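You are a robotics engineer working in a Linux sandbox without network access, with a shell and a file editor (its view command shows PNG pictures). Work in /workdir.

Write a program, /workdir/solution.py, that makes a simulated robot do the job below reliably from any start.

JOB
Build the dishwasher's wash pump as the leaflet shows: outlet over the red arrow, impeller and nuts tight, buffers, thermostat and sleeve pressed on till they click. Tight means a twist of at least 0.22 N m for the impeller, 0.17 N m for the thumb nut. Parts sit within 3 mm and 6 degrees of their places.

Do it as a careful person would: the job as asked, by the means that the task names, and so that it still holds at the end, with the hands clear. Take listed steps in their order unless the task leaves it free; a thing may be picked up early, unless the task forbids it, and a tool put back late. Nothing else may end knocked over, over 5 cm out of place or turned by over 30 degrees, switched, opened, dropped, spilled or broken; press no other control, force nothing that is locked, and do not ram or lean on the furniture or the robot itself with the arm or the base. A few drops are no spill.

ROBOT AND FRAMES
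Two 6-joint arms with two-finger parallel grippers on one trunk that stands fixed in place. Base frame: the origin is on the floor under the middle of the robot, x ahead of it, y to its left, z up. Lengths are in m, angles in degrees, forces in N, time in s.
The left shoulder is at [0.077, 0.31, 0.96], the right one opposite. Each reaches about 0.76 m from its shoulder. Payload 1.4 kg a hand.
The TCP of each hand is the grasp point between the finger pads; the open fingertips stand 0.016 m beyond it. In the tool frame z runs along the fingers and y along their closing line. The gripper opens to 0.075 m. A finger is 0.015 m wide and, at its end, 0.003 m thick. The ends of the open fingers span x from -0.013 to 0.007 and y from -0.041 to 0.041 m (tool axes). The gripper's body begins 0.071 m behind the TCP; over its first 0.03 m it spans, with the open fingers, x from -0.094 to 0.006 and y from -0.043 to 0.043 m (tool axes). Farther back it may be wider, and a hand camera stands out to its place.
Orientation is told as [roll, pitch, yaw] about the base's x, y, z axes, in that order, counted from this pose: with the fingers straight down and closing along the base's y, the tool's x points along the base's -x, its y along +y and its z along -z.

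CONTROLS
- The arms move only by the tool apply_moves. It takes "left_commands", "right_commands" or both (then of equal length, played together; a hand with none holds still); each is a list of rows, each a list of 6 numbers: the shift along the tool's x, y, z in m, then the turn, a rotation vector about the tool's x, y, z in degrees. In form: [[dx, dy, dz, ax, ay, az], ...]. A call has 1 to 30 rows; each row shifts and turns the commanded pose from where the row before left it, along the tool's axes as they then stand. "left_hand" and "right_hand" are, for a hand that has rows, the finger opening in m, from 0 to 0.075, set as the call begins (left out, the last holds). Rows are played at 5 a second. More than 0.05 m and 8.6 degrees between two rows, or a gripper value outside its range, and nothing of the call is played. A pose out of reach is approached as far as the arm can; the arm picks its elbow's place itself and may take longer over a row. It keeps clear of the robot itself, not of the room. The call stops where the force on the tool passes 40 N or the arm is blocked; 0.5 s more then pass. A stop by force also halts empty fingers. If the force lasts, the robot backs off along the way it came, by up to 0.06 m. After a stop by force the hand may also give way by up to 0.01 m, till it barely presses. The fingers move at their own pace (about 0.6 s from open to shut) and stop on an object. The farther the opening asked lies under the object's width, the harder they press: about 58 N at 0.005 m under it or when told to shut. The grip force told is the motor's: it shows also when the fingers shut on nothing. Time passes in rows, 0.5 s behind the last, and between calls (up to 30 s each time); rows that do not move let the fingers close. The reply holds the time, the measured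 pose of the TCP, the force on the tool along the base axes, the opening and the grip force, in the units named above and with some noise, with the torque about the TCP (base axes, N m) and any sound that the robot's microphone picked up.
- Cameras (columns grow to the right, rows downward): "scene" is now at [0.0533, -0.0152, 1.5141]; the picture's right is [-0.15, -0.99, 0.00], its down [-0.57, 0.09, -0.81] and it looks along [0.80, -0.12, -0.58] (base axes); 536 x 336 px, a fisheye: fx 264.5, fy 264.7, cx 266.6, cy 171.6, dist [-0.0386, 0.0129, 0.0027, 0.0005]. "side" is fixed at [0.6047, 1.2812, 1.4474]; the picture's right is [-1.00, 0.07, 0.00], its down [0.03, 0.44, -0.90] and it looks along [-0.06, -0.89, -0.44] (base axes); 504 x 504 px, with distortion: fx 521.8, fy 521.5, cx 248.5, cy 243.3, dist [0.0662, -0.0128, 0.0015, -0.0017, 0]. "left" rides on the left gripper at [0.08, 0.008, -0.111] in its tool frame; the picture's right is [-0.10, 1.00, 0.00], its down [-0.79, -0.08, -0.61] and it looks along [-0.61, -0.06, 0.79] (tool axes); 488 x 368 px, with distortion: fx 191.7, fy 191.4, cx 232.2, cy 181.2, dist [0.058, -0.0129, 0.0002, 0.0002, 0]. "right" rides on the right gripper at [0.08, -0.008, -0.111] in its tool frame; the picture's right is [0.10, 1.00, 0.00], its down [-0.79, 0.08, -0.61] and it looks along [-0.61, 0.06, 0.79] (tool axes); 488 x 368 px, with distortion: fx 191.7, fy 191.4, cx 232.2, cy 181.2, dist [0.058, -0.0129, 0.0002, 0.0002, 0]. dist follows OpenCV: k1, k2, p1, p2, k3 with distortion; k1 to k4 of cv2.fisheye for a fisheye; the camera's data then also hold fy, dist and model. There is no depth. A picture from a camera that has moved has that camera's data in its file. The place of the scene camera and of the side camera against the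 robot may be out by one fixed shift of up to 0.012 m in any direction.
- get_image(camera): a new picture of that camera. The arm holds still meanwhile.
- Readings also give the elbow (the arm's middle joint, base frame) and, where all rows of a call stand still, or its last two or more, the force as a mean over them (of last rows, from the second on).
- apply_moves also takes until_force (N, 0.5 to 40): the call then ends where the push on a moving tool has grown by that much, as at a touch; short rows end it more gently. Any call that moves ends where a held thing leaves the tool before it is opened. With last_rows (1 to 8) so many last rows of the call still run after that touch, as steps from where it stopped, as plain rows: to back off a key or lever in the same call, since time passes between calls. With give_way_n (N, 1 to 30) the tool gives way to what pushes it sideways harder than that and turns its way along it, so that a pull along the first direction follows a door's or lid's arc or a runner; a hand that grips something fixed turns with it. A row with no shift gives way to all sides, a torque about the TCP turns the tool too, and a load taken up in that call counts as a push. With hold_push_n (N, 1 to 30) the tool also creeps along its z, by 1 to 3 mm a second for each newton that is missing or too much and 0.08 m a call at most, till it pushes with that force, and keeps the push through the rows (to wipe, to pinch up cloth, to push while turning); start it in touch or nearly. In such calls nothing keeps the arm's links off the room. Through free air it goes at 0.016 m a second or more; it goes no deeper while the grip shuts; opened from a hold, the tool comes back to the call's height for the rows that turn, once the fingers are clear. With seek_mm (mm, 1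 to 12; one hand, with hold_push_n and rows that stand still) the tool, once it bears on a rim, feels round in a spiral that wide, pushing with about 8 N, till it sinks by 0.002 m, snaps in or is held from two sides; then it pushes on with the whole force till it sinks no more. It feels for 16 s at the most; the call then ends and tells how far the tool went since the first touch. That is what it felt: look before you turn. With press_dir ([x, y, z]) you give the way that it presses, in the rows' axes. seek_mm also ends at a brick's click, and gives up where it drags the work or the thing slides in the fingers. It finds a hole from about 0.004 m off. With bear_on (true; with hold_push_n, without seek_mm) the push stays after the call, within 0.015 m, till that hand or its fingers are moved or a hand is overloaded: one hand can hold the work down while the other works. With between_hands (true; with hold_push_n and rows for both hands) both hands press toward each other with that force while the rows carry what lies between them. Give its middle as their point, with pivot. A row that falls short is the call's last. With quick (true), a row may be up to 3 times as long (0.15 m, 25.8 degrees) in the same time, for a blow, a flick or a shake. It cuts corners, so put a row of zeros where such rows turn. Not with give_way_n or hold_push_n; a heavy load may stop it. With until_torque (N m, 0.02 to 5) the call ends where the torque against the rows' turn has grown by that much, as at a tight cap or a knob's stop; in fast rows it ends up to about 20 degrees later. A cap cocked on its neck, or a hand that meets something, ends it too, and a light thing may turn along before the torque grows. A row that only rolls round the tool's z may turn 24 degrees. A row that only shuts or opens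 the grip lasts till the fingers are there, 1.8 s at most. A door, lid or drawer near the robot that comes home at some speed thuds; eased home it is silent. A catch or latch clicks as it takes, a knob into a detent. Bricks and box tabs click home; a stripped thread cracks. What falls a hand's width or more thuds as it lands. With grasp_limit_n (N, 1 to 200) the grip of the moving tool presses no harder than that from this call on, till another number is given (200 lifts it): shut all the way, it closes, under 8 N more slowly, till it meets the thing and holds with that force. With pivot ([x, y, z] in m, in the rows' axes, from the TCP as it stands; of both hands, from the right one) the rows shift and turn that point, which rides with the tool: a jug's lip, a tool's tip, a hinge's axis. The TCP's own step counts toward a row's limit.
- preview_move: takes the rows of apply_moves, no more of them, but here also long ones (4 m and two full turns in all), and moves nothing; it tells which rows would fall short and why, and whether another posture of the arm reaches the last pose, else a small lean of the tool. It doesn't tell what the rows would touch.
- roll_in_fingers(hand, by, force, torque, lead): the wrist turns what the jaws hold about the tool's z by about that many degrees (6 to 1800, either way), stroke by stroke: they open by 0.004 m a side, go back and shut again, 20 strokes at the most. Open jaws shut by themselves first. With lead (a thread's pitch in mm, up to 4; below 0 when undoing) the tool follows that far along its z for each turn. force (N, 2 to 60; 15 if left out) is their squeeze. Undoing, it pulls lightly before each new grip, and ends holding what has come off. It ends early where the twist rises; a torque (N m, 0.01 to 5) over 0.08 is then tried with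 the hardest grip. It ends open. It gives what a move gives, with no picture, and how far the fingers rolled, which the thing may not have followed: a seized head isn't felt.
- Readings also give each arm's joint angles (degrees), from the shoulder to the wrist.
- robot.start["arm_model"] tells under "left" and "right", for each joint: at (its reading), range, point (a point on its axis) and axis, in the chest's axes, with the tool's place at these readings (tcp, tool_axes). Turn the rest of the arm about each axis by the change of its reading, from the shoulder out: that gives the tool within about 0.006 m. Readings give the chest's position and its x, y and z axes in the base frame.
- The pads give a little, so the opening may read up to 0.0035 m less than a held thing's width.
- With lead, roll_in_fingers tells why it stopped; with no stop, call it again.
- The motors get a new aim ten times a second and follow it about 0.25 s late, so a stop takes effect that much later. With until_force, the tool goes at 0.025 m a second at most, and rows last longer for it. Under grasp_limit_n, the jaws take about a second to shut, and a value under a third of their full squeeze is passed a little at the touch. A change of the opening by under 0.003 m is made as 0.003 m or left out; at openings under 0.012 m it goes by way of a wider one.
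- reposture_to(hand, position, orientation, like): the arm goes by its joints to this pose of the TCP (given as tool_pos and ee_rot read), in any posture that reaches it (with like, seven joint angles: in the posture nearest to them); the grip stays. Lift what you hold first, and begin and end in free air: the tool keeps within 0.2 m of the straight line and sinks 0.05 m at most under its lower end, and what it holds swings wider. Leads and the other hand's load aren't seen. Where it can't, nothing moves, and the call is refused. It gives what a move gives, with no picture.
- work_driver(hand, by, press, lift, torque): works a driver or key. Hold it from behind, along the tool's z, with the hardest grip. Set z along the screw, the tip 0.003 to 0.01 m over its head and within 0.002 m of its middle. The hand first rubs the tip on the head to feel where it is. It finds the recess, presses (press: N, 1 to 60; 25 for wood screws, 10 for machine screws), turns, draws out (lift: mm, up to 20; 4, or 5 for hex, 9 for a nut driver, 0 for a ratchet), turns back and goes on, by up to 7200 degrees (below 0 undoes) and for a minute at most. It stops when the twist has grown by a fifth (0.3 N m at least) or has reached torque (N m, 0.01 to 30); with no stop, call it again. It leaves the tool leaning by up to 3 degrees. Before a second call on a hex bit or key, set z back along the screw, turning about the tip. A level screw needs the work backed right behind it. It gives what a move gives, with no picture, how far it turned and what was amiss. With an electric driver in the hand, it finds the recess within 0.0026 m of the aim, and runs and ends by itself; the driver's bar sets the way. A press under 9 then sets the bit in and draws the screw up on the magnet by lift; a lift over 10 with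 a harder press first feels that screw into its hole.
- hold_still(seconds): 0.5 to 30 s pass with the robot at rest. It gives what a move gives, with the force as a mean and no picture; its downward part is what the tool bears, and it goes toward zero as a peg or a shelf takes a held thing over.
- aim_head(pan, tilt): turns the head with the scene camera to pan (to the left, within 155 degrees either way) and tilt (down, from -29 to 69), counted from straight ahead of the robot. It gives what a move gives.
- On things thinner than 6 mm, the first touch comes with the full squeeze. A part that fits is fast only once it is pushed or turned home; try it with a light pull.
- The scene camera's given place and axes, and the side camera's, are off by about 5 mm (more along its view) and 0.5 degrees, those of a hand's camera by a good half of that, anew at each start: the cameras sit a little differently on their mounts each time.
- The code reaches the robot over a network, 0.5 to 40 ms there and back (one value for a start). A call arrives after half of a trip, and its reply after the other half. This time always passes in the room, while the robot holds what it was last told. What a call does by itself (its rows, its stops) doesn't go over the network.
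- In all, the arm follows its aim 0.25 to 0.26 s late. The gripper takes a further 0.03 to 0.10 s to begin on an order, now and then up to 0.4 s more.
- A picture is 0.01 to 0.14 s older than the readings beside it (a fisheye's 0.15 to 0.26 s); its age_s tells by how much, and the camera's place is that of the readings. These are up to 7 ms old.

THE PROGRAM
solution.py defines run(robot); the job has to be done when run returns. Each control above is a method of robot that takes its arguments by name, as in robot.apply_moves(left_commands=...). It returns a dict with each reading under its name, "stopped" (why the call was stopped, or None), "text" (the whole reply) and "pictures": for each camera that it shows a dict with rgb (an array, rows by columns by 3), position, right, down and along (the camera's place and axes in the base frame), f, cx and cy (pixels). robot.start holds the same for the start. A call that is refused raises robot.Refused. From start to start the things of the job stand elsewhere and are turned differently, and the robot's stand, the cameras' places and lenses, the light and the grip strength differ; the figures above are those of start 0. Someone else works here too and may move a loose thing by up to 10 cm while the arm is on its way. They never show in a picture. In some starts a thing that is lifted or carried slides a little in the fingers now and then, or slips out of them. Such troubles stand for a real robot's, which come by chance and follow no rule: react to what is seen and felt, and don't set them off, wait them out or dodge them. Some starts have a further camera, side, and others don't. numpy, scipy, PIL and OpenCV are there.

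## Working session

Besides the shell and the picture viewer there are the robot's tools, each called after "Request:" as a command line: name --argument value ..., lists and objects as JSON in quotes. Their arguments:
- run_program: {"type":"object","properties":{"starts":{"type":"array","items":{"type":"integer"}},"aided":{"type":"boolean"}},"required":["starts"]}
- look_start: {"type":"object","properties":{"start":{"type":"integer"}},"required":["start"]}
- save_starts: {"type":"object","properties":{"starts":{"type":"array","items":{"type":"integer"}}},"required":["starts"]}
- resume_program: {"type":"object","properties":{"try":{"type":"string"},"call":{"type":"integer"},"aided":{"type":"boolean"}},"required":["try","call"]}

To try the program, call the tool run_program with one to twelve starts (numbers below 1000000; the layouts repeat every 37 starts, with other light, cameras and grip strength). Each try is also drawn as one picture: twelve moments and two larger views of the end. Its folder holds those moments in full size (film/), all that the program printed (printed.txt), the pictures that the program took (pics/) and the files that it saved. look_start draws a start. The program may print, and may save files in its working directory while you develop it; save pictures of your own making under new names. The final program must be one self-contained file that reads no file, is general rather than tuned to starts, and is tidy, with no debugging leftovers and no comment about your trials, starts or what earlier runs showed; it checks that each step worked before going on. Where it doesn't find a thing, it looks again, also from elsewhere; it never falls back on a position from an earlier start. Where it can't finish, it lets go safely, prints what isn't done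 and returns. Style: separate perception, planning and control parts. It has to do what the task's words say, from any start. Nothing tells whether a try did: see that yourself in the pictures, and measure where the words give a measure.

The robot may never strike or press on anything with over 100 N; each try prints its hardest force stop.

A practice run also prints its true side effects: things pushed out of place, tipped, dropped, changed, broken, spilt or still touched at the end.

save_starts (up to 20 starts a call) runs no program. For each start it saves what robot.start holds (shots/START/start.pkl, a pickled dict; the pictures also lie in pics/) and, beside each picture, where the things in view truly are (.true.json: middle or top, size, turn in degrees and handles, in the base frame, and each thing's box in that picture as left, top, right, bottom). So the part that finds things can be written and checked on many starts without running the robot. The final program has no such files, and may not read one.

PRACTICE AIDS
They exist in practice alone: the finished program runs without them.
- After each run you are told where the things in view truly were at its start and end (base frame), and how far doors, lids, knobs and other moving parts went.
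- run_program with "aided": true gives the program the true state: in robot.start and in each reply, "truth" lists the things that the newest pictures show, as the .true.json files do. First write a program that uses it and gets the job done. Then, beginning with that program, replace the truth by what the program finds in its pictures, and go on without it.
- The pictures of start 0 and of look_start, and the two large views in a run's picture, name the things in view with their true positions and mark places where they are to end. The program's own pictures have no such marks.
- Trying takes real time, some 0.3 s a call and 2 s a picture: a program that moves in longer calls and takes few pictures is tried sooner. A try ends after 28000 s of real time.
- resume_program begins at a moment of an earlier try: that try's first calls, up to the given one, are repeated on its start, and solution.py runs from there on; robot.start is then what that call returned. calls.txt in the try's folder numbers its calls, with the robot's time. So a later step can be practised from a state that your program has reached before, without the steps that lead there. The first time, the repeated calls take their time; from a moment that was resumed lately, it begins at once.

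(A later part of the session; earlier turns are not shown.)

```bash
cd /workdir; cat src/e_find.py src/h_moves.py
```

```text
def find_bench(world, view, cell=6.):
    """Places the bench, and the trays on it, by the two green patches that the head sees."""
    xs, ys = np.arange(0, 1000, cell), np.arange(-900, 900, cell)
    grid = np.stack(np.meshgrid(xs, ys, TABLE_HEIGHT + TRAY_FLOOR, indexing='ij'), -1)[:, :, 0]
    pixels = view.project(transform(inverse(world.pose(view.camera)), grid))
    red, green, blue = np.moveaxis(view.read(view.rgb, pixels), -1, 0)
    greenness = (green - np.maximum(red, blue)) / (green + 10)
    greenness = np.clip((greenness - .02) / .07, 0, 1) * view.contains(pixels)
    patch = np.stack(np.meshgrid(np.arange(-45, 46), np.arange(-85, 86), 0, indexing='ij'), -1)
    best, found = .2, None
    for turn in np.arange(-20, 21, 2) * DEG:
        points = patch[:, :, 0] @ rotation(Z * turn) * cell
        trays = sum(np.all(abs(points - middle)[..., :2] < TRAY_HALF, axis=-1)
                    for middle in TRAYS.values())
        score = cv2.filter2D(greenness.astype(np.float32), -1, (trays * 2. - 1) / trays.sum(),
                             borderType=cv2.BORDER_CONSTANT)
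        i, j = np.unravel_index(score.argmax(), score.shape)
        if score[i, j] > best:
            best, found = score[i, j], pose((xs[i], ys[j], TABLE_HEIGHT), rotation(Z * turn))
    if found is not None:
        world.put(world.bench, None, found, spread(12, 0, 0, 1.5))
        for tray in world.trays:
            world.put(tray, world.bench, pose(TRAYS[tray.name]), spread(4, .05, .02, .5))
        Fitter(world, view).fit(world.trays)
    return found is not None


def least_merit(thing):
    """From which merit a find is believed; a fallen part is examined afterwards in any case."""
    return SEEN - .05 * (thing.fallen and thing.name in TIPPED)


class Finder(Fitter):
    """Finds things in one picture, and judges whether they are where they are believed to be."""

    RANGE = 480.

    def pixels_of(self, points):
        return self.view.project(transform(inverse(self.world.pose(self.view.camera)), points))

    def colour_match(self, thing):
        """How well the picture has the thing's colours where they should show."""
        world, view, matches = self.world, self.view, []
        there, eye = world.pose(thing), world.place(view.camera)
        for patch in paint_of(thing.name, there):
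            points = transform(there, ring(patch.radius, patch.height))
            pixels = self.pixels_of(points)
            shown = view.contains(pixels) & ~self.hidden(points, eye, thing)
            if is_lying(there):
                shown[np.argsort(norm(points - eye))[4:]] = False
            if shown.sum() > 2:
                matches.append(view.read(view.likeness(patch), pixels[shown][None]).mean())
        return np.mean(matches) if matches else 1.

    def share_in_view(self, thing):
        world = self.world
        cloud = thing.shape.cloud[::len(thing.shape.cloud) // 60 + 1]
        points, eye = transform(world.pose(thing), cloud), world.place(self.view.camera)
        seen = transform(inverse(world.pose(self.view.camera)), points)
        return np.mean(self.view.contains(self.view.project(seen)) & (seen[:, 2] > .45 * norm(seen))
                       & (norm(seen) < self.RANGE) & ~self.hidden(points, eye, thing))

    def merit(self, thing):
        """Fits a thing with all that rides on it; how believable the result is, from 0 to 1."""
        quality = self.fit(self.world.family(thing)).get(thing, 0)
        return quality * (.4 + .6 * self.colour_match(thing))

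    def best_fit(self, thing, guesses, deviation):
        """Tries poses in the room for a thing; the best merit with its pose. Changes nothing."""
        world, before, results = self.world, self.world.snapshot(), [(0, None)]
        for guess in guesses:
            world.lay(thing, guess, deviation)
            merit = self.merit(thing) * min(1, self.share_in_view(thing) + .35)
            results.append((merit, world.pose(thing)))
            world.restore(before)
        return max(results, key=lambda result: result[0])

    def vacant(self, places, radius, fallen):
        """At which places could a part of this radius lie, among the things that have been found?
        Only one that has fallen gets into a ring or onto the motor's base."""
        world = self.world
        if fallen:
            points = np.concatenate([transform(world.pose(thing), thing.shape.cloud) for thing in world.found()
                                     if thing not in world.trays and not isinstance(thing.parent, Hand)])
            points = points[points[:, 2] > world.support_height(points) + 1]
            return cKDTree(points[:, :2]).query(places[:, :2])[0] > 4
        result = world.motor_margin(places) < 0
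        for other in world.parts:
            if other.parent is world.bench:
                apart = norm((places - transform(world.pose(other), other.shape.middle))[:, :2])
                result &= apart > .8 * (min(radius, 46) + min(other.shape.radius, 46))
        return result

    def free_spots(self, fallen, cell=2.5):
        """Vacant places on the bench and the trays that are in the picture and near enough."""
        world = self.world
        grid = np.stack(np.meshgrid(np.arange(TABLE_FRONT, LEAFLET_FOOT - 12, cell),
                                    np.arange(-TABLE_SIDE, TABLE_SIDE, cell), 0), -1).reshape(-1, 3)
        spots = transform(world.pose(world.bench), grid)
        seen = transform(inverse(world.pose(self.view.camera)), spots)
        spots = spots[(norm(seen) < self.RANGE) & (seen[:, 2] > .45 * norm(seen))]
        spots = spots[self.view.contains(self.pixels_of(spots))]
        spots = spots[self.vacant(spots, 0, fallen)]
        spots[:, 2] = world.support_height(spots)
        return spots

    def likely_spots(self, name, rest, spots, count):
        """The spots where a part's colour and the edge of its rim show best."""
        view, patch = self.view, paint_of(name, rest)[0]
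        likeness = cv2.dilate(view.likeness(patch), np.ones((2, 2), np.uint8))
        if is_lying(rest):
            points = spots[:, None] + transform(rest, Z * patch.height) + ring(2.5, .7 * patch.radius)
        else:
            points = spots[:, None] + transform(rest, ring(patch.radius, patch.height))
        colour = np.zeros(0)
        for batch in np.array_split(points, len(points) // 30000 + 1):
            colour = np.r_[colour, view.read(likeness, self.pixels_of(batch)).mean(axis=1)]
        chosen = np.argsort(-colour)[:20000]
        chosen = chosen[colour[chosen] > .35]
        spots, score = spots[chosen], colour[chosen]
        if len(spots) and not is_lying(rest):
            faces = [(t.bottom if is_tipped(rest) else t.top, t) for t in SHAPES[name].tubes]
            level, tube = min(faces, key=lambda face: abs(face[0] - patch.height)
                              + 9 * (not face[1].inner <= patch.radius <= face[1].outer))
            rim = self.pixels_of(spots[:, None] + transform(rest, ring(tube.outer, level, 24)))
            along = np.roll(rim, 1, axis=1) - np.roll(rim, -1, axis=1)
            score = score * view.edge_score(rim, along[..., ::-1] * (1, -1), 1) / 24
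        best = []
        while len(best) < count and len(spots) and score.max() > .17:
            best.append(spots[score.argmax()])
            apart = norm(spots - best[-1]) > 12
            spots, score = spots[apart], score[apart]
        return best

    def likely_turns(self, thing, poses):
        """Of poses that differ by a turn, the few that agree best with the picture."""
        world, before, scores = self.world, self.world.snapshot(), []
        for guess in poses if len(poses) > 2 else ():
            world.lay(thing, guess, np.zeros(6))
            lines = self.linearise(self.sample([thing]), world.state)
            scores.append(self.colour_match(thing) * sum(
                self.view.edge_score(pixels[None], normals, 2)[0] / len(pixels)
                for pixels, normals, *_ in lines))
        world.restore(before)
        return [poses[k] for k in np.argsort(scores)[-2 - len(poses) // 8:]] or poses

    def on_rim(self, thing, place):
        """Could a part at this place be lying partly on a tray's rim?"""
        return abs(self.world.tray_margin(place) - 1.5) < thing.shape.radius + 1.5

    def candidates(self, thing, spots):
        count = 3 + 3 * PARTS.count(thing.name) + 3 * thing.fallen
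        for poses in resting_ways(thing.name, thing.fallen):
            for spot in self.likely_spots(thing.name, poses[0], spots, count):
                guesses = self.likely_turns(thing, [pose(spot) @ rest for rest in poses])
                deviation = spread(3, .3, .3, 8 * (len(poses) > 1))
                merit, there = self.best_fit(thing, guesses, deviation)
                if thing.shape.radius < 25 and self.on_rim(thing, spot):
                    tilted, other = self.best_fit(thing, [raised(g, 3) for g in guesses],
                                                  deviation + spread(1, 3, 15, 0))
                    if tilted > merit + .05:
                        merit, there, deviation = tilted - .05, other, deviation + spread(1, 3, 10, 0)
                if merit > least_merit(thing) and all(norm(spot - mirage) > 12 for mirage in thing.mirages):
                    yield merit, thing.name, there, deviation

    def find(self, things):
        """Looks for these lost parts; each place goes to the kind that explains it best."""
        world, things = self.world, sorted(things, key=lambda thing: not thing.fallen)
        kinds = {thing.name: thing for thing in reversed(things)}
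        spots = {fallen: self.free_spots(fallen) for fallen in {thing.fallen for thing in things}}
        found = [candidate for thing in kinds.values() if len(spots[thing.fallen])
                 for candidate in self.candidates(thing, spots[thing.fallen])]
        for merit, name, there, deviation in sorted(found, key=lambda c: -c[0]):
            thing = next((t for t in things if t.name == name and t.parent is None), None)
            if thing and self.vacant(transform(there, [thing.shape.middle]), thing.shape.radius, thing.fallen)[0]:
                before = world.snapshot()
                world.lay(thing, there, deviation)
                if self.merit(thing) * min(1, self.share_in_view(thing) + .35) < least_merit(thing) - .03:
                    world.restore(before)
                else:
                    thing.votes = 0.
                    self.check_turn(thing)

    def outlet_score(self, housing):
        """How well the edges of the socket and the outlet show, which tell the lugs apart."""
        for samples in self.sample([housing]):
            pixels, normals, *_ = self.linearise([samples], self.world.state)[0]
            points, along = samples.points, transform(inverse(OUTLET), samples.points)
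            telling = (((norm(points[:, :2] - SOCKET) < 8) & (points[:, 2] > 47))
                       | ((norm(along[:, :2]) < 14) & (along[:, 2] > 47)))
            return np.sum(self.view.nearest_edges(pixels, normals, 1.2)[1][telling] - .3) / 20
        return 0.

    def check_turn(self, thing, closely=True):
        """Weighs the turns in which a thing has nearly the same outline, and takes the likeliest."""
        world, local, before = self.world, thing.local, self.world.snapshot()
        if thing.name == 'housing':
            turns, score = [turned(Z * k * 120 * DEG) for k in range(3)], self.outlet_score
        elif thing.name == 'thermostat' and is_lying(local) and closely:
            body = pose(Z * PAINT[thing.name][0].height)
            turns, score = [pose(), body @ turned(local[2, :3] * np.pi) @ inverse(body)], self.merit
        else:
            return
        scores = []
        for turn in turns:
            thing.local, world.known = local @ turn, {}
            world.loosen(thing, spread(1, 0, 0, 3))
            scores.append(score(thing))
            world.restore(before)
        nearness = min(200 / norm(world.relative(thing, self.view.camera)[:3, 3]), 1.3) ** 2
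        votes = .85 * thing.votes + nearness * (np.array(scores) - np.mean(scores))
        if closely or votes.argmax(): note('turns', thing.name, np.array(scores), votes)
        thing.votes, thing.local = np.roll(votes, -votes.argmax()), local @ turns[votes.argmax()]
        world.known = {}

    def find_motor(self):
        """Looks for the motor all over the mat."""
        world, self.RANGE = self.world, np.inf
        for turn in bearing(world.motor.local[:, 0]) + np.array([0, 18, -18, 36, -36]) * DEG:
            guesses = [world.pose(world.bench) @ pose((x, y, 0), rotation(Z * turn))
                       for x in range(-150, 91, 30) for y in range(-90, 91, 30)]
            merit, there = self.best_fit(world.motor, guesses, spread(12, .05, .02, 5))
            note('motor', merit)
            if merit > SEEN:
                world.lay(world.motor, there, spread(5, .05, .02, 2))
                self.fit(world.family(world.motor))
                return True
        return False

    def find_on_seat(self, thing, seat):
        """Looks for a lost part along the way down its seat. True if it is there."""
        world, deviation = self.world, spread(1, 2.5, 2, 1)
        guesses = [raised(world.pose(seat.base) @ seat.local, height) for height in np.arange(0, seat.gate, 5)]
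        merit, there = self.best_fit(thing, guesses, deviation)
        note('on seat', thing.name, merit)
        if merit > SEEN:
            world.put(thing, seat.base, inverse(world.pose(seat.base)) @ there, deviation)
        return merit > SEEN

    def ways_to_lie(self, thing, present, deviation):
        """One pose for each way in which a fallen part may lie at its present place."""
        middle = transform(present, thing.shape.middle)
        if abs(rest_tilt(thing.name, tilt_of(present)) - tilt_of(present)) > 10 * DEG:
            yield present
        for poses in resting_ways(thing.name, fallen=True):
            guesses = self.likely_turns(thing, [self.world.set_over(thing, rest, middle) for rest in poses])
            there = self.best_fit(thing, guesses, deviation)[1]
            if there is not None:
                yield there
                if is_lying(there):
                    centre = pose(transform(there, thing.shape.middle))
                    yield centre @ turned(Z * np.pi) @ inverse(centre) @ there

    def weigh_rests(self, thing, rivals):
        """Takes the likeliest way in which a fallen part lies, by this picture and by earlier ones.
        The rivals, which are handed on from one picture to the next, are summed merits with poses."""
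        world, deviation = self.world, spread(3, .4, 1, 6)
        present, thing.parent, world.known = world.pose(thing), None, {}
        self.update()
        rivals = rivals or [(0, there) for there in self.ways_to_lie(thing, present, deviation)] or [(0, present)]
        fits = [self.best_fit(thing, [there], deviation) for _, there in rivals]
        rivals = sorted(((score + merit, there if fitted is None else fitted)
                         for (score, there), (merit, fitted) in zip(rivals, fits)), key=lambda rival: -rival[0])
        note('rests', thing.name, [(round(score, 2), round(tilt_of(there) / DEG), round(bearing(there[:, 2]) / DEG)) for score, there in rivals])
        world.lay(thing, rivals[0][1], deviation)
        self.merit(thing)
        return rivals

    def refit(self, thing, merit):
        """Lets a thing that may have been nudged or have slipped settle anew, if that fits better."""
        world, before = self.world, self.world.snapshot()
        if thing.parent is world.bench:
            world.loosen(thing, spread(7, .2, .1, 3 if thing.shape.radius > 40 else 12))
        elif isinstance(thing.parent, Hand):
            sight = thing.local[:3, 3] - world.cameras[thing.parent.side].local[:3, 3]
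            depth = 5 * (thing.parent is not self.view.camera.parent)
            world.loosen(thing, SLIDE * 4, 5 * DEG, depth * sight / norm(sight))
        else:
            world.loosen(thing, spread(1.5, 3, 4, 1))
        better = self.merit(thing)
        if better > max(merit + .08, SEEN):
            note('refit', thing.name, merit, better, difference(thing.local, dict((t, l) for t, _, l in before[2])[thing]) / np.repeat([1, DEG], 3))
            return better
        world.restore(before)
        return merit

    def update(self, wanted=()):
        """Fits all things in view and looks for the parts that are not where they were.
        Returns the merit of each thing that shows well enough to be judged."""
        world, camera = self.world, self.view.camera
        hand = camera.parent
        if isinstance(hand, Hand) and hand.opening > FULL_OPENING - .5:
            self.fit([hand.fingers])
        shown = [sample.thing for sample in self.sample(world.found())]
        doubts = {thing: world.doubt(thing, camera) for thing in shown}
        resting = [thing for thing in shown if not isinstance(thing.parent, Hand)]
        surest = min((doubts[thing] for thing in resting), default=0)
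        anchors = [thing for thing in resting if doubts[thing] < 1.5 * surest + .7]
        quality = self.fit(anchors)
        for thing in sorted(set(shown) - set(anchors), key=doubts.get):
            quality.update(self.fit([thing]))
        merits = {}
        for thing in quality:
            if self.share_in_view(thing) > (.3 if thing in wanted else .7):
                merits[thing] = quality[thing] * (.4 + .6 * self.colour_match(thing))
                if thing in wanted or merits[thing] < SEEN and thing.parent is world.bench:
                    merits[thing] = self.refit(thing, merits[thing])
                if thing.parent is world.bench or thing in wanted and not isinstance(thing.parent, Hand):
                    self.check_turn(thing, thing in wanted)
        for thing in world.parts:
            if thing.parent is world.bench and thing in merits:
                thing.misses = thing.misses + 1 if merits[thing] < GONE else 0
                if thing.misses > (thing not in wanted):
                    note('lost', thing.name, merits[thing])
                    thing.parent, thing.misses, thing.strayed = None, 0, True
                    self.find([thing])
        return merits


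# =============================================================================================
# Skills: moving the hands and looking
# =============================================================================================

JOINT_SETS = [list(joints) for count in range(1, 7) for joints in itertools.combinations(range(6), count)]
# Places over a tray (x, y in the bench's frame, for the left side), distances and turns to look from.
SURVEY = [(-85, 320, 330, 0), (55, 290, 260, -10), (-110, 420, 240, 15), (-195, 380, 210, 0),
          (-130, 260, 230, -10), (40, 440, 260, 10), (-150, 80, 260, 0), (-30, 300, 210, 30),
          (60, 120, 280, 0), (40, 500, 210, 50), (-150, 150, 210, 50), (110, 150, 210, 0),
          (-150, 380, 210, 0), (110, 380, 210, 0), (-60, 40, 210, -50)]


class Mover:
    """Moves of the hands, and the looks that keep the estimate up to date."""

    def __init__(self, robot):
        self.world = World(robot.start)
        self.rig, self.planner = Rig(robot, self.world), Planner(self.world)

    def tool(self, side):
        return self.world.pose(self.world.hands[side])

    def held(self, side):
        return next((t for t in self.world.things if t.parent is self.world.hands[side]), None)

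    def look(self, side, *wanted, seek=False):
        """Takes a picture with a hand's camera; with `seek`, also looks for the lost parts."""
        finder = Finder(self.world, self.rig.picture(side))
        merits = finder.update([thing for thing in wanted if thing.parent is not None])
        if seek:
            finder.find([part for part in self.world.parts if part.parent is None])
        return merits

    def watch(self, thing, *others):
        """Looks at a thing with each hand's camera that has it in sight; its best merit."""
        merits = [self.look(side, thing, *others).get(thing, 0) for side in SIGN
                  if thing.parent is not None and self.planner.in_sight(side, thing)]
        return max(merits, default=0)

    def slide(self, side, tool, pace=1., free=True, opening=None):
        path = self.planner.straight(side, self.tool(side), tool, pace)
        self.rig.glide({side: path}, free, opening)

    def lift(self, side, height, pace=1.):
        """Straight up, as far toward this height as the arm reaches."""
        for share in (1, .75, .5, .25):
            goal = raised(self.tool(side), height * share)
            if self.world.joints_for(side, goal)[1] > -4:
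                return self.slide(side, goal, pace)

    def travel(self, side, tool, opening=None):
        """Travels to a pose if there is a free way. True if there was."""
        path = self.planner.route(side, tool)
        if path is not None:
            self.rig.glide({side: path}, opening=opening)
        return path is not None

    def go(self, side, tool, opening=None):
        """Travels to a pose. If need be the other arm makes way, and this one goes round by its parking place."""
        if not (self.travel(side, tool, opening) or any(
                self.park(hindrance) and self.travel(side, tool, opening)
                for hindrance in (OTHER[side], side, OTHER[side]))):
            raise Crowded('there is no free way for the %s arm' % side)

    def go_both(self, tools, opening=None):
        """Both arms travel, at the same time if their ways keep apart."""
        paths = {side: self.planner.route(side, tool) for side, tool in tools.items()}
        if None not in paths.values() and self.planner.keep_apart(paths):
            return self.rig.glide(paths, opening=opening)
        for side in sorted(tools, key=lambda side: paths[side] is None):
            self.go(side, tools[side], opening)

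    @staticmethod
    def parking(side):
        return pose((250, 520 * SIGN[side], 990), hand_axes(35 * DEG * SIGN[side], 15 * DEG))

    def park(self, side):
        """Takes an arm out of the way, if need be after a step aside. True if it could."""
        sidesteps = [pose((x, y * SIGN[side], z)) @ self.tool(side)
                     for x, y, z in ((0, 90, 20), (-60, 40, 20), (-40, 0, 70), (40, 60, 20))]
        for sidestep in [None] + sidesteps:
            with contextlib.suppress(Crowded):
                if sidestep is None or self.planner.margin(side, [sidestep]) > LEAST_MARGIN and self.travel(side, sidestep):
                    if self.travel(side, self.parking(side)):
                        return True
        return False

    def creep(self, side, point, twist, radius=0., free=True):
        """A small move of a point that rides with the hand, by the joints that make it most
        exactly. The turn about the vertical counts as it shows at the given radius."""
        world, arm = self.world, self.rig.arms[side]
        base, true = world.arm_frame(side), arm.q + world.hands[side].bend(world.state, arm.q)
        slope = np.kron(np.eye(2), base[:3, :3]) @ jacobian(side, true, transform(inverse(base), point))
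        weights = np.array([1, 1, .4, 14, 14, radius + 3])
        slope, wanted = slope * weights[:, None], twist * weights
        options = []
        for joints in JOINT_SETS:
            step = np.zeros(6)
            step[joints] = np.linalg.solve(slope[:, joints].T @ slope[:, joints] + 20 * np.eye(len(joints)),
                                           slope[:, joints].T @ wanted)
            step = np.clip(arm.q + step, np.minimum(JOINT_LOW, arm.q), np.maximum(JOINT_HIGH, arm.q)) - arm.q
            turning_back = step * (arm.aim - arm.q) < 0
            scatter = np.where(turning_back, (.2, .1, .1, .07, .07, .07), .03) * (step != 0) * DEG
            options.append((norm(slope @ step - wanted) ** 2 + norm(norm(slope.T) * scatter) ** 2, step))
        step, before = min(options, key=lambda option: option[0])[1], arm.q
        self.rig.glide({side: [arm.q + step * share for share in ((.7, 1) if twist[2] < -2 else (1,))]}, free)
        note('creep', twist[:3], 'dq', step / DEG, 'miss', (arm.q - before - step) / DEG, (slope @ (arm.q - before) - wanted)[:3] / weights[:3])

    def push(self, side, tool, force, point):
        """Aims at a pose and pushes beyond it with a force that acts at a point of the tool."""
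        arm = self.rig.arms[side]
        q = self.world.joints_for(side, tool)[0]
        lead = lead_for(side, arm.q, force, point)
        aim = q + lead + np.clip(lead + q - arm.q, arm.trail[-1], arm.trail[1])
        self.rig.play({side: [(arm.aim + aim) / 2, aim, aim, aim]})

    def find_bench(self):
        """Takes the arms out of the head's view and finds the trays and the motor."""
        world, rig = self.world, self.rig
        for side in SIGN:
            Fitter(world, View(rig.robot.start['pictures'][side], world.cameras[side])).fit(
                [world.hands[side].fingers])
            rig.settle_aim(side)
        rig.glide({side: self.planner.straight(side, self.tool(side), pose((0, 80 * sign, 10)) @ self.parking(side))
                   for side, sign in SIGN.items()})
        if not any(find_bench(world, view) and Finder(world, view).find_motor() for view in self.head_views()):
            raise Trouble('the bench with the motor is not in sight')

    def head_views(self):
        for pan, tilt in ((0, 62), (0, 50), (25, 55), (-25, 55)):
            yield self.rig.head_picture(pan, tilt)

    def find_motor(self):
        """Makes sure of the motor's place from the head, and looks for it if it has been moved."""
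        world = self.world
        self.go_both({side: self.parking(side) for side in SIGN})
        for view in self.head_views():
            finder, before = Finder(world, view), world.snapshot()
            if finder.merit(world.motor) > SEEN:
                return
            world.restore(before)
            if finder.find_motor():
                return
        raise Trouble('the motor is not in sight')

    def survey(self, enough):
        """Looks over the bench from one place after another till `enough` says so."""
        world = self.world
        for x, y, distance, turn in SURVEY:
            tools = {side: self.planner.viewpoint(
                side, transform(world.pose(world.bench), (x, y * sign, 0)), distance, turn * sign * DEG)
                for side, sign in SIGN.items()}
            tools = {side: tool for side, tool in tools.items() if tool is not None}
            for group in [tools] if y > 200 else [{side: tool} for side, tool in tools.items()]:
                if group and not enough():
                    self.go_both(group, FULL_OPENING)
                    for side in group:
                        self.look(side, seek=True)
                    note('survey missing', [p.name for p in world.parts if p.parent is None])

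    def inspect(self, side, thing, distance=230., turn=0.):
        """Takes a look at a thing from near by; its merit there."""
        middle = transform(self.world.pose(thing), thing.shape.middle)
        tool = self.planner.viewpoint(side, middle, distance, turn)
        if tool is None:
            return 0
        self.go(side, tool)
        return self.look(side, thing).get(thing, 0)

    def search(self, thing, site, seat):
        """Takes a thing to have fallen at a site, and looks for it on its seat and around there."""
        world = self.world
        near_seat = norm((site - transform(world.pose(seat.base), seat.local[:3, 3]))[:2]) < 30
        site = np.r_[site[:2], world.support_height(site)]
        world.lose(thing)
        for side, turn in itertools.product(sorted(SIGN, key=lambda side: norm(site - shoulder(side))), (-30, 30)):
            tool = self.planner.viewpoint(side, site, 270, turn * DEG)
            if tool is not None and thing.parent is None:
                self.go(side, tool, FULL_OPENING)
                finder = Finder(world, self.rig.picture(side))
                finder.update()
                if not (near_seat and finder.find_on_seat(thing, seat)):
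                    finder.find([thing])
                note('search', thing.name, thing.parent and world.pose(thing)[:3, 2:].T, true_of(thing) if thing.parent else '')

    def examine(self, thing):
        """Looks at a fallen part from several sides to tell which way up it lies."""
        world, rivals, count = self.world, [], 0
        middle = transform(world.pose(thing), thing.shape.middle)
        for side, turn in itertools.product(sorted(SIGN, key=lambda side: norm(middle - shoulder(side))), (-50, 50, 0)):
            tool = self.planner.viewpoint(side, middle, 160, turn * DEG, 20 * DEG)
            if tool is not None:
                self.go(side, tool, FULL_OPENING)
                rivals, count = Finder(world, self.rig.picture(side)).weigh_rests(thing, rivals), count + 1
                if count > 3 or count > 1 and (len(rivals) < 2 or rivals[0][0] > rivals[1][0] + .12):
                    break
        thing.fallen, thing.strayed = is_tipped(thing.local), False
        if count and rivals[0][0] / count < GONE:
            world.disbelieve(thing)
        note('examined', thing.name, thing.parent and world.pose(thing)[:3, 2:].T, true_of(thing) if thing.parent else '')
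```

```bash
cd /workdir; cat src/g_control.py; cat lib.py
```

```text
# =============================================================================================
# Control: joint moves that make up for friction and softness
# =============================================================================================

ROWS_PER_CALL = 30
LONGEST_LEAD = 114.  # of the aim over the tool; with much more the arm counts as blocked
FRICTION = np.array([.3, .8, .7, .5, .4, .4]) * DEG  # how far each joint trails its aim
ASTRAY = 2.2 * DEG  # a joint that trails so much farther in free air follows another aim


class Arm:
    """One arm's readings and aims, as joint angles."""

    def __init__(self, side, reply):
        self.side = side
        self.q = self.aim = reported_joints(reply, side)
        self.trail = {-1: -FRICTION.copy(), 1: FRICTION.copy()}
        self.sense = np.zeros(6)

    def expected_trail(self, sense):
        return np.where(sense > 0, self.trail[1], self.trail[-1])

    def aims_along(self, path):
        """Aims under which the joints follow a path; also which way each joint moved last."""
        aim, last, sense, aims = self.aim, self.q, np.zeros(6), []
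        for q in path:
            moving = abs(q - last) > .03 * DEG
            sense = np.where(moving, np.sign(q - last), sense)
            last = np.where(moving, q, last)
            aim = np.where(sense != 0, last + self.expected_trail(sense), aim)
            aims.append(aim)
        return aims, sense

    def learn_trail(self, sense):
        """After a move through free air, how far the joints trail shows their friction."""
        surprise = np.clip(self.aim - self.q - self.expected_trail(sense), -.4 * DEG, .4 * DEG)
        for way, trail in self.trail.items():
            trail += surprise * np.where(sense == way, .7, .15) * (sense != 0)

    def astray(self):
        lag = self.aim - self.q
        return abs(lag - np.clip(lag, self.trail[-1], self.trail[1])).max() > ASTRAY

    def lead(self):
        """How far the aim lies ahead of the tool."""
        return norm(difference(forward(self.side, self.aim), forward(self.side, self.q))[:3])

    def rows_to(self, aims, quick):
        """Rows of apply_moves that lead through the aims."""
        rows, last = [], forward(self.side, self.aim)
        for aim in np.clip(aims, *JOINT_ENDS):
            goal = forward(self.side, aim)
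            gap = difference(goal, last)
            count = int(max(norm(gap[:3]) / 49.5, norm(gap[3:]) / (8.55 * DEG)) / (3 if quick else 1)) + 1
            for step in [between(last, goal, (k + 1) / count) for k in range(count)]:
                change = inverse(last) @ step
                rows.append(np.r_[change[:3, 3] / 1000, rotation_vector(change[:3, :3]) / DEG])
                last = step
            self.aim = aim
        return [row.tolist() for row in rows]


class Rig:
    """The robot's controls; every reply is passed on to the world's estimate."""

    def __init__(self, robot, world):
        self.robot, self.world = robot, world
        self.arms = {side: Arm(side, robot.start) for side in SIGN}
        self.reply, self.clicks = robot.start, 0
        self.take(robot.start)

    def take(self, reply):
        self.reply = reply
        self.clicks += any(sound in str(reply.get('heard')) for sound in ('snap', 'click'))
        for side, arm in self.arms.items():
            q = reported_joints(reply, side)
            arm.sense = np.where(abs(q - arm.q) > .15 * DEG, np.sign(q - arm.q), arm.sense)
            arm.q = q
            self.world.joints_moved(side, q, arm.sense, reply[side + '_grip_width'] * 1000)
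        return reply

    def play(self, aims, **options):
        """Plays aims for one arm or both."""
        rows = {side: self.arms[side].rows_to(aims[side], options.get('quick')) for side in aims}
        length = max(map(len, rows.values()))
        for first in range(0, length, ROWS_PER_CALL):
            commands = {side + '_commands': (own + [[0.] * 6] * (length - len(own)))
                        [first:first + ROWS_PER_CALL] for side, own in rows.items()}
            try:
                reply = self.take(self.robot.apply_moves(**commands, **options))
            except self.robot.Refused as refusal:
                reply = {'stopped': str(refusal)}
            if reply['stopped'] or any('out of reach' in key for key in reply):
                note('cut', reply['stopped'], [(k, v) for k, v in reply.items() if 'reach' in k])
                for side in aims:
                    self.arms[side].aim = self.arms[side].q
                    self.settle_aim(side)
                if not reply['stopped']:
                    raise Crowded('a move fell short')
                raise (Slipped if 'left the tool' in reply['stopped'] else Trouble)(reply['stopped'])

    def glide(self, paths, free=True, opening=None, **options):
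        """Moves along joint paths; `free` says that nothing can be in the way."""
        plans = {side: self.arms[side].aims_along(path) for side, path in paths.items()}
        if opening is not None:
            options.update({side + '_hand': opening / 1000 for side in paths})
        self.play({side: aims for side, (aims, _) in plans.items()}, **options)
        for side, (_, sense) in plans.items() if free else ():
            arm = self.arms[side]
            if arm.astray():
                note('astray', side, (arm.aim - arm.q) / DEG)
                self.settle_aim(side)
                self.play({side: arm.aims_along([(arm.q + paths[side][-1]) / 2, paths[side][-1]])[0]})
            else:
                arm.learn_trail(sense)

    def settle_aim(self, side):
        """Makes the robot's own aim equal to the one kept here."""
        arm = self.arms[side]
        q, tool = arm.q, forward(side, arm.q)
        angles = Rotation.from_matrix(tool[:3, :3] @ FINGERS_DOWN).as_euler('xyz', degrees=True)
        with contextlib.suppress(self.robot.Refused):
            self.take(self.robot.reposture_to(hand=side, position=(tool[:3, 3] / 1000).tolist(),
                                              orientation=angles.tolist()))
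            arm.aim = q

    def ease(self, side):
        """Takes the push off a tool that bears on something."""
        arm = self.arms[side]
        for _ in range(3):
            lead = arm.aim - arm.q
            self.play({side: [arm.q + lead / 2, arm.q]})
            if abs(lead).max() < 4 * DEG:
                break

    def grip(self, side, opening, squeeze=None):
        """Sets the fingers' opening and returns the one that they reach."""
        options = {side + '_hand': opening / 1000}
        if squeeze:
            options['grasp_limit_n'] = squeeze
        try:
            self.play({side: [self.arms[side].aim] * 2}, **options)
        except Slipped:
            self.play({side: [self.arms[side].aim] * 2}, **options)
        return self.world.hands[side].opening

    def force(self, side):
        """The push on the tool, as a mean if the last rows stood still."""
        return np.array(self.reply.get(side + '_mean force', self.reply[side + '_ft_force']))

    def twist(self, side):
        """The torque (N m) that resists the tool's turning clockwise about the vertical."""
        return self.reply[side + '_torque'][2]

    def picture(self, name):
        picture = self.robot.get_image(camera=name)['pictures'][name]
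        camera = self.world.cameras[name]
        if name == 'scene':
            camera.local, self.world.known = reported_camera(picture), {}
        return View(picture, camera)

    def head_picture(self, pan, tilt):
        self.take(self.robot.aim_head(pan=pan, tilt=tilt))
        self.take(self.robot.hold_still(seconds=.5))
        return self.picture('scene')


import glob,pickle,json,sys,time
for _f in sorted(glob.glob('/workdir/src/[a-y]_*.py'))+['/workdir/src/dev.py']: exec(compile(open(_f).read(),_f,'exec'))
np.set_printoptions(precision=2,suppress=True,linewidth=200)
from geo import start,truth,save,tile,loadpic
def overlay(world,view,things,box=None,f=3,gamma=.7,flip=True,dots=True):
    im=(255*(view.rgb/255)**gamma).astype(np.uint8);W,H=view.size
    F=Fitter(world,view);S=F.sample(things);px=np.concatenate([l[0] for l in F.linearise(S,world.state)]) if S else np.zeros((0,2))
    if flip: im=im[::-1,::-1];px=np.array([W-1,H-1])-px
    if box is None: box=(0,0,W,H)
    x0,y0,x1,y1=box;im=cv2.resize(np.ascontiguousarray(im[y0:y1,x0:x1]),None,fx=f,fy=f,interpolation=cv2.INTER_CUBIC)
    if dots:
        for u in (px-[x0,y0]+.5)*f-.5: cv2.circle(im,(int(u[0]*16),int(u[1]*16)),int(5*f+2),(255,0,255),-1,cv2.LINE_AA,4)
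    return im
def readlog(d):
    f=open(f'/workdir/runs/{d}/log.pkl','rb');L=[]
    while True:
        try: L.append(pickle.load(f))
        except EOFError: return L
def plot(series,name='v/a.png',n=3,size=(520,360)):
    ims=[];C=[(200,0,0),(0,140,0),(0,0,220),(200,120,0),(160,0,160),(0,150,150),(90,90,90)]*3
    for title,sets in series:
        im=np.full((size[1],size[0],3),255,np.uint8);A=np.concatenate([np.c_[x,y] for x,y in sets]);lo,hi=A.min(0),A.max(0)+1e-9
        f=lambda p:((p-lo)/(hi-lo)*(size[0]-40,-(size[1]-50))+(20,size[1]-20)).astype(int)
        z=f(np.zeros(2));cv2.line(im,(0,int(z[1])),(size[0],int(z[1])),(200,200,200));cv2.line(im,(int(z[0]),0),(int(z[0]),size[1]),(200,200,200))
        for (x,y),c in zip(sets,C):
            for p in f(np.c_[x,y]): cv2.circle(im,tuple(map(int,p)),2,c,-1)
        cv2.putText(im,f'{title} x[{lo[0]:.2f},{hi[0]:.2f}] y[{lo[1]:.2f},{hi[1]:.2f}]',(4,16),0,.5,(0,0,0));ims.append(im)
    save(name,tile(ims,n))
NAMES={'wash motor':'motor','slinger ring':'slinger','housing gasket':'gasket','pump housing':'housing','motor capacitor':'capacitor','thumb nut':'nut','inlet sleeve':'sleeve','rubber buffer':'buffer'}
def truth_poses(s):
    out=[]
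    for t in truth(s%37):
        n=NAMES.get(t['name'],t['name']);c=np.array(t['centre'])*1000;R=rotation(Z*(t['yaw']+90)*DEG)
        if n=='seal plate': c-=R@[10,0,0]
        if n=='housing': c-=R@[10,-7.5,0]
        out.append((n,c,t))
    return out
class Replay:
    def __init__(s,L): s.L=L;s.start=L[0][2]
def replay(d):
    L=readlog(d);w=World(L[0][2]);rig=Rig(Replay(L),w)
    def pics():
        for name,kw,r in L[1:]:
            if name!='get_image': rig.take(r);continue
            rig.robot.get_image=lambda camera:r
            yield kw['camera'],rig.picture(kw['camera'])
    return w,rig,pics()
def crop(w,v,th,size=200,dots=True,things=None,margin=1.5,gamma=.7):
    c=transform(w.relative(th,v.camera),th.shape.middle);u=v.project(c)
    r=int(np.clip(np.hypot(th.shape.radius,th.shape.height/2)*margin*v.focal[0]/max(c[2],30),12,170));W,H=v.size
    x,y=int(W-1-u[0]),int(H-1-u[1]);x=int(np.clip(x,r,W-r));y=int(np.clip(y,r,H-r));f=size/(2*r)
    im=(255*(v.rgb/255)**gamma).astype(np.uint8)[::-1,::-1];im=cv2.resize(np.ascontiguousarray(im[y-r:y+r,x-r:x+r]),(size,size),interpolation=cv2.INTER_CUBIC)
    F=Fitter(w,v);S=F.sample(things or [th])
    if dots and S:
        for k,l in enumerate(F.linearise(S,w.state)):
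            for p in (np.array([W-1,H-1])-l[0]-[x-r,y-r]+.5)*f-.5: cv2.circle(im,(int(p[0]*16),int(p[1]*16)),14,(255,0,255) if S[k].thing is th else (0,255,255),-1,cv2.LINE_AA,4)
    return im
def lags(d):
    L=readlog(d);cmd={h:reported_tool(L[0][2],h) for h in SIGN}
    for n,(name,kw,r) in enumerate(L[1:],1):
        if name=='reposture_to': cmd[kw['hand']]=pose(np.array(kw['position'])*1000,Rotation.from_euler('xyz',kw['orientation'],degrees=True).as_matrix()@FINGERS_DOWN)
        if name!='apply_moves': continue
        for h in SIGN:
            if h+'_commands' in kw:
                for row in kw[h+'_commands']: cmd[h]=cmd[h]@pose(np.array(row[:3])*1000,rotation(np.array(row[3:])*DEG))
                yield n,h,cmd[h],r
def looks(d):
    L=readlog(d);f=open(f'/workdir/runs/{d}/looks.pkl','rb');w=World(start(int(d.split('start')[1])%37) if 'pictures' not in L[0][2] or len(L[0][2]['pictures'])<3 else L[0][2])
    while True:
        try: n,cam,wanted,a,b=pickle.load(f)
        except EOFError: return
        b['cov']=a['cov'];yield n,w,(lambda:View(L[n][2]['pictures'][cam],w.cameras[cam])),[w.things[k] for k in wanted],a,b
def show(items,size=260,n=6,name='v/a.png',raw=False,margin=1.5):
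    ims=[]
    for d,ns in items:
        for k,w,v,wanted,a,b in looks(d):
            if k in ns and wanted:
                load_world(w,b);v=v();th=wanted[0]
                if th.parent is None: load_world(w,a)
                if raw: ims.append(crop(w,v,th,size,False,margin=margin))
                ims.append(crop(w,v,th,size,things=w.found(),margin=margin));cv2.putText(ims[-1],f'{d[9:]}:{k}{v.camera.name[0]}',(3,14),0,.5,(255,255,0))
    save(name,tile(ims,n))
def upright(w,v,th,size=300,margin=1.35,dots=True,gamma=.6,things=None):
    # virtual pinhole looking at the part, its axis up
    C=w.relative(th,v.camera);m=transform(C,th.shape.middle);z=m/norm(m);up=C[:3,2]-z*(C[:3,2]@z);up/=norm(up);x=np.cross(z,up);R=np.c_[x,-up,z]
    half=np.hypot(th.shape.radius,th.shape.height/2)*margin/norm(m);g=(np.arange(size)+.5)/size*2-1
    rays=np.stack(np.meshgrid(g*half,g*half,1.),-1)[:,:,0]@R.T*100
    im=(255*(np.clip(v.read(v.rgb,v.project(rays),cv2.INTER_CUBIC),0,255)/255)**gamma).astype(np.uint8)
    if dots:
        for S in Fitter(w,v).sample(things or [th]):
            p=transform(w.relative(S.thing,v.camera),S.points)@R
            for u in (p[:,:2]/p[:,2:]/half+1)/2*size-.5: cv2.circle(im,(int(u[0]*16),int(u[1]*16)),14,(255,0,255) if S.thing is th else (0,255,255),-1,cv2.LINE_AA,4)
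    cv2.putText(im,f'{size/2/half/norm(m):.1f}px/mm',(3,size-5),0,.4,(255,255,0))
    return im
def ups(items,size=300,n=4,name='v/a.png',raw=True,dots=True,margin=1.3,gamma=.6):
    ims=[]
    for d,ns in items:
        for k,w,v,wanted,a,b in looks(d):
            if k in ns and wanted:
                load_world(w,b);v=v();th=wanted[0]
                if th.parent is None: load_world(w,a)
                for o in [False]*raw+[True]*dots: ims.append(upright(w,v,th,size,margin,o,gamma,w.found()))
                cv2.putText(ims[-1],f'{d[9:]}:{k}{v.camera.name[0]}',(3,14),0,.5,(255,255,0))
    save(name,tile(ims,n))
def spot(w,v,base,p,half=14,size=240,dots=False,gamma=.6):
    th=Node.__new__(Node);th.name='x';th.parent=base;th.local=pose(np.subtract(p,(0,0,half/2)));th.slots=w.floor.slots;th.shape=Shape([Tube(0,half*.86,0,half)])
    return upright(w,v,th,size,1,dots,gamma,w.found())
def spots(items,p,half=14,size=240,n=6,dots=False,name='v/a.png'):
    ims=[]
    for d,ns in items:
        for k,w,v,wanted,a,b in looks(d):
            if k in ns:
                load_world(w,b);v=v()
                for o in {False,dots}: ims.append(spot(w,v,w.motor,p,half,size,o))
                cv2.putText(ims[-1],f'{d[9:]}:{k}{v.camera.name[0]}',(3,14),0,.5,(255,255,0))
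    if name: save(name,tile(ims,n))
    return ims
def fulls(items,f=1.05,n=3,name='v/a.png',dots=True):
    ims=[]
    for d,ns in items:
        for k,w,v,wanted,a,b in looks(d):
            if k in ns:
                load_world(w,b);v=v();ims.append(overlay(w,v,w.found(),None,f,dots=dots));cv2.putText(ims[-1],f'{d[9:]}:{k}{v.camera.name[0]}',(3,14),0,.5,(255,255,0))
            if k>=max(ns): break
    save(name,tile(ims,n))

def world_at(d,n):
    last=None
    for k,w,v,wanted,a,b in looks(d):
        if k>n: break
        last=b
    load_world(w,last);return w
def seat_of(w,k):
    step=STEPS[k];base=w.motor if step.base=='motor' else next(t for t in w.parts if t.name==step.base)
    j=Job.__new__(Job);j.world=w;j.fitted=[base];return j.seat_for(step)
```

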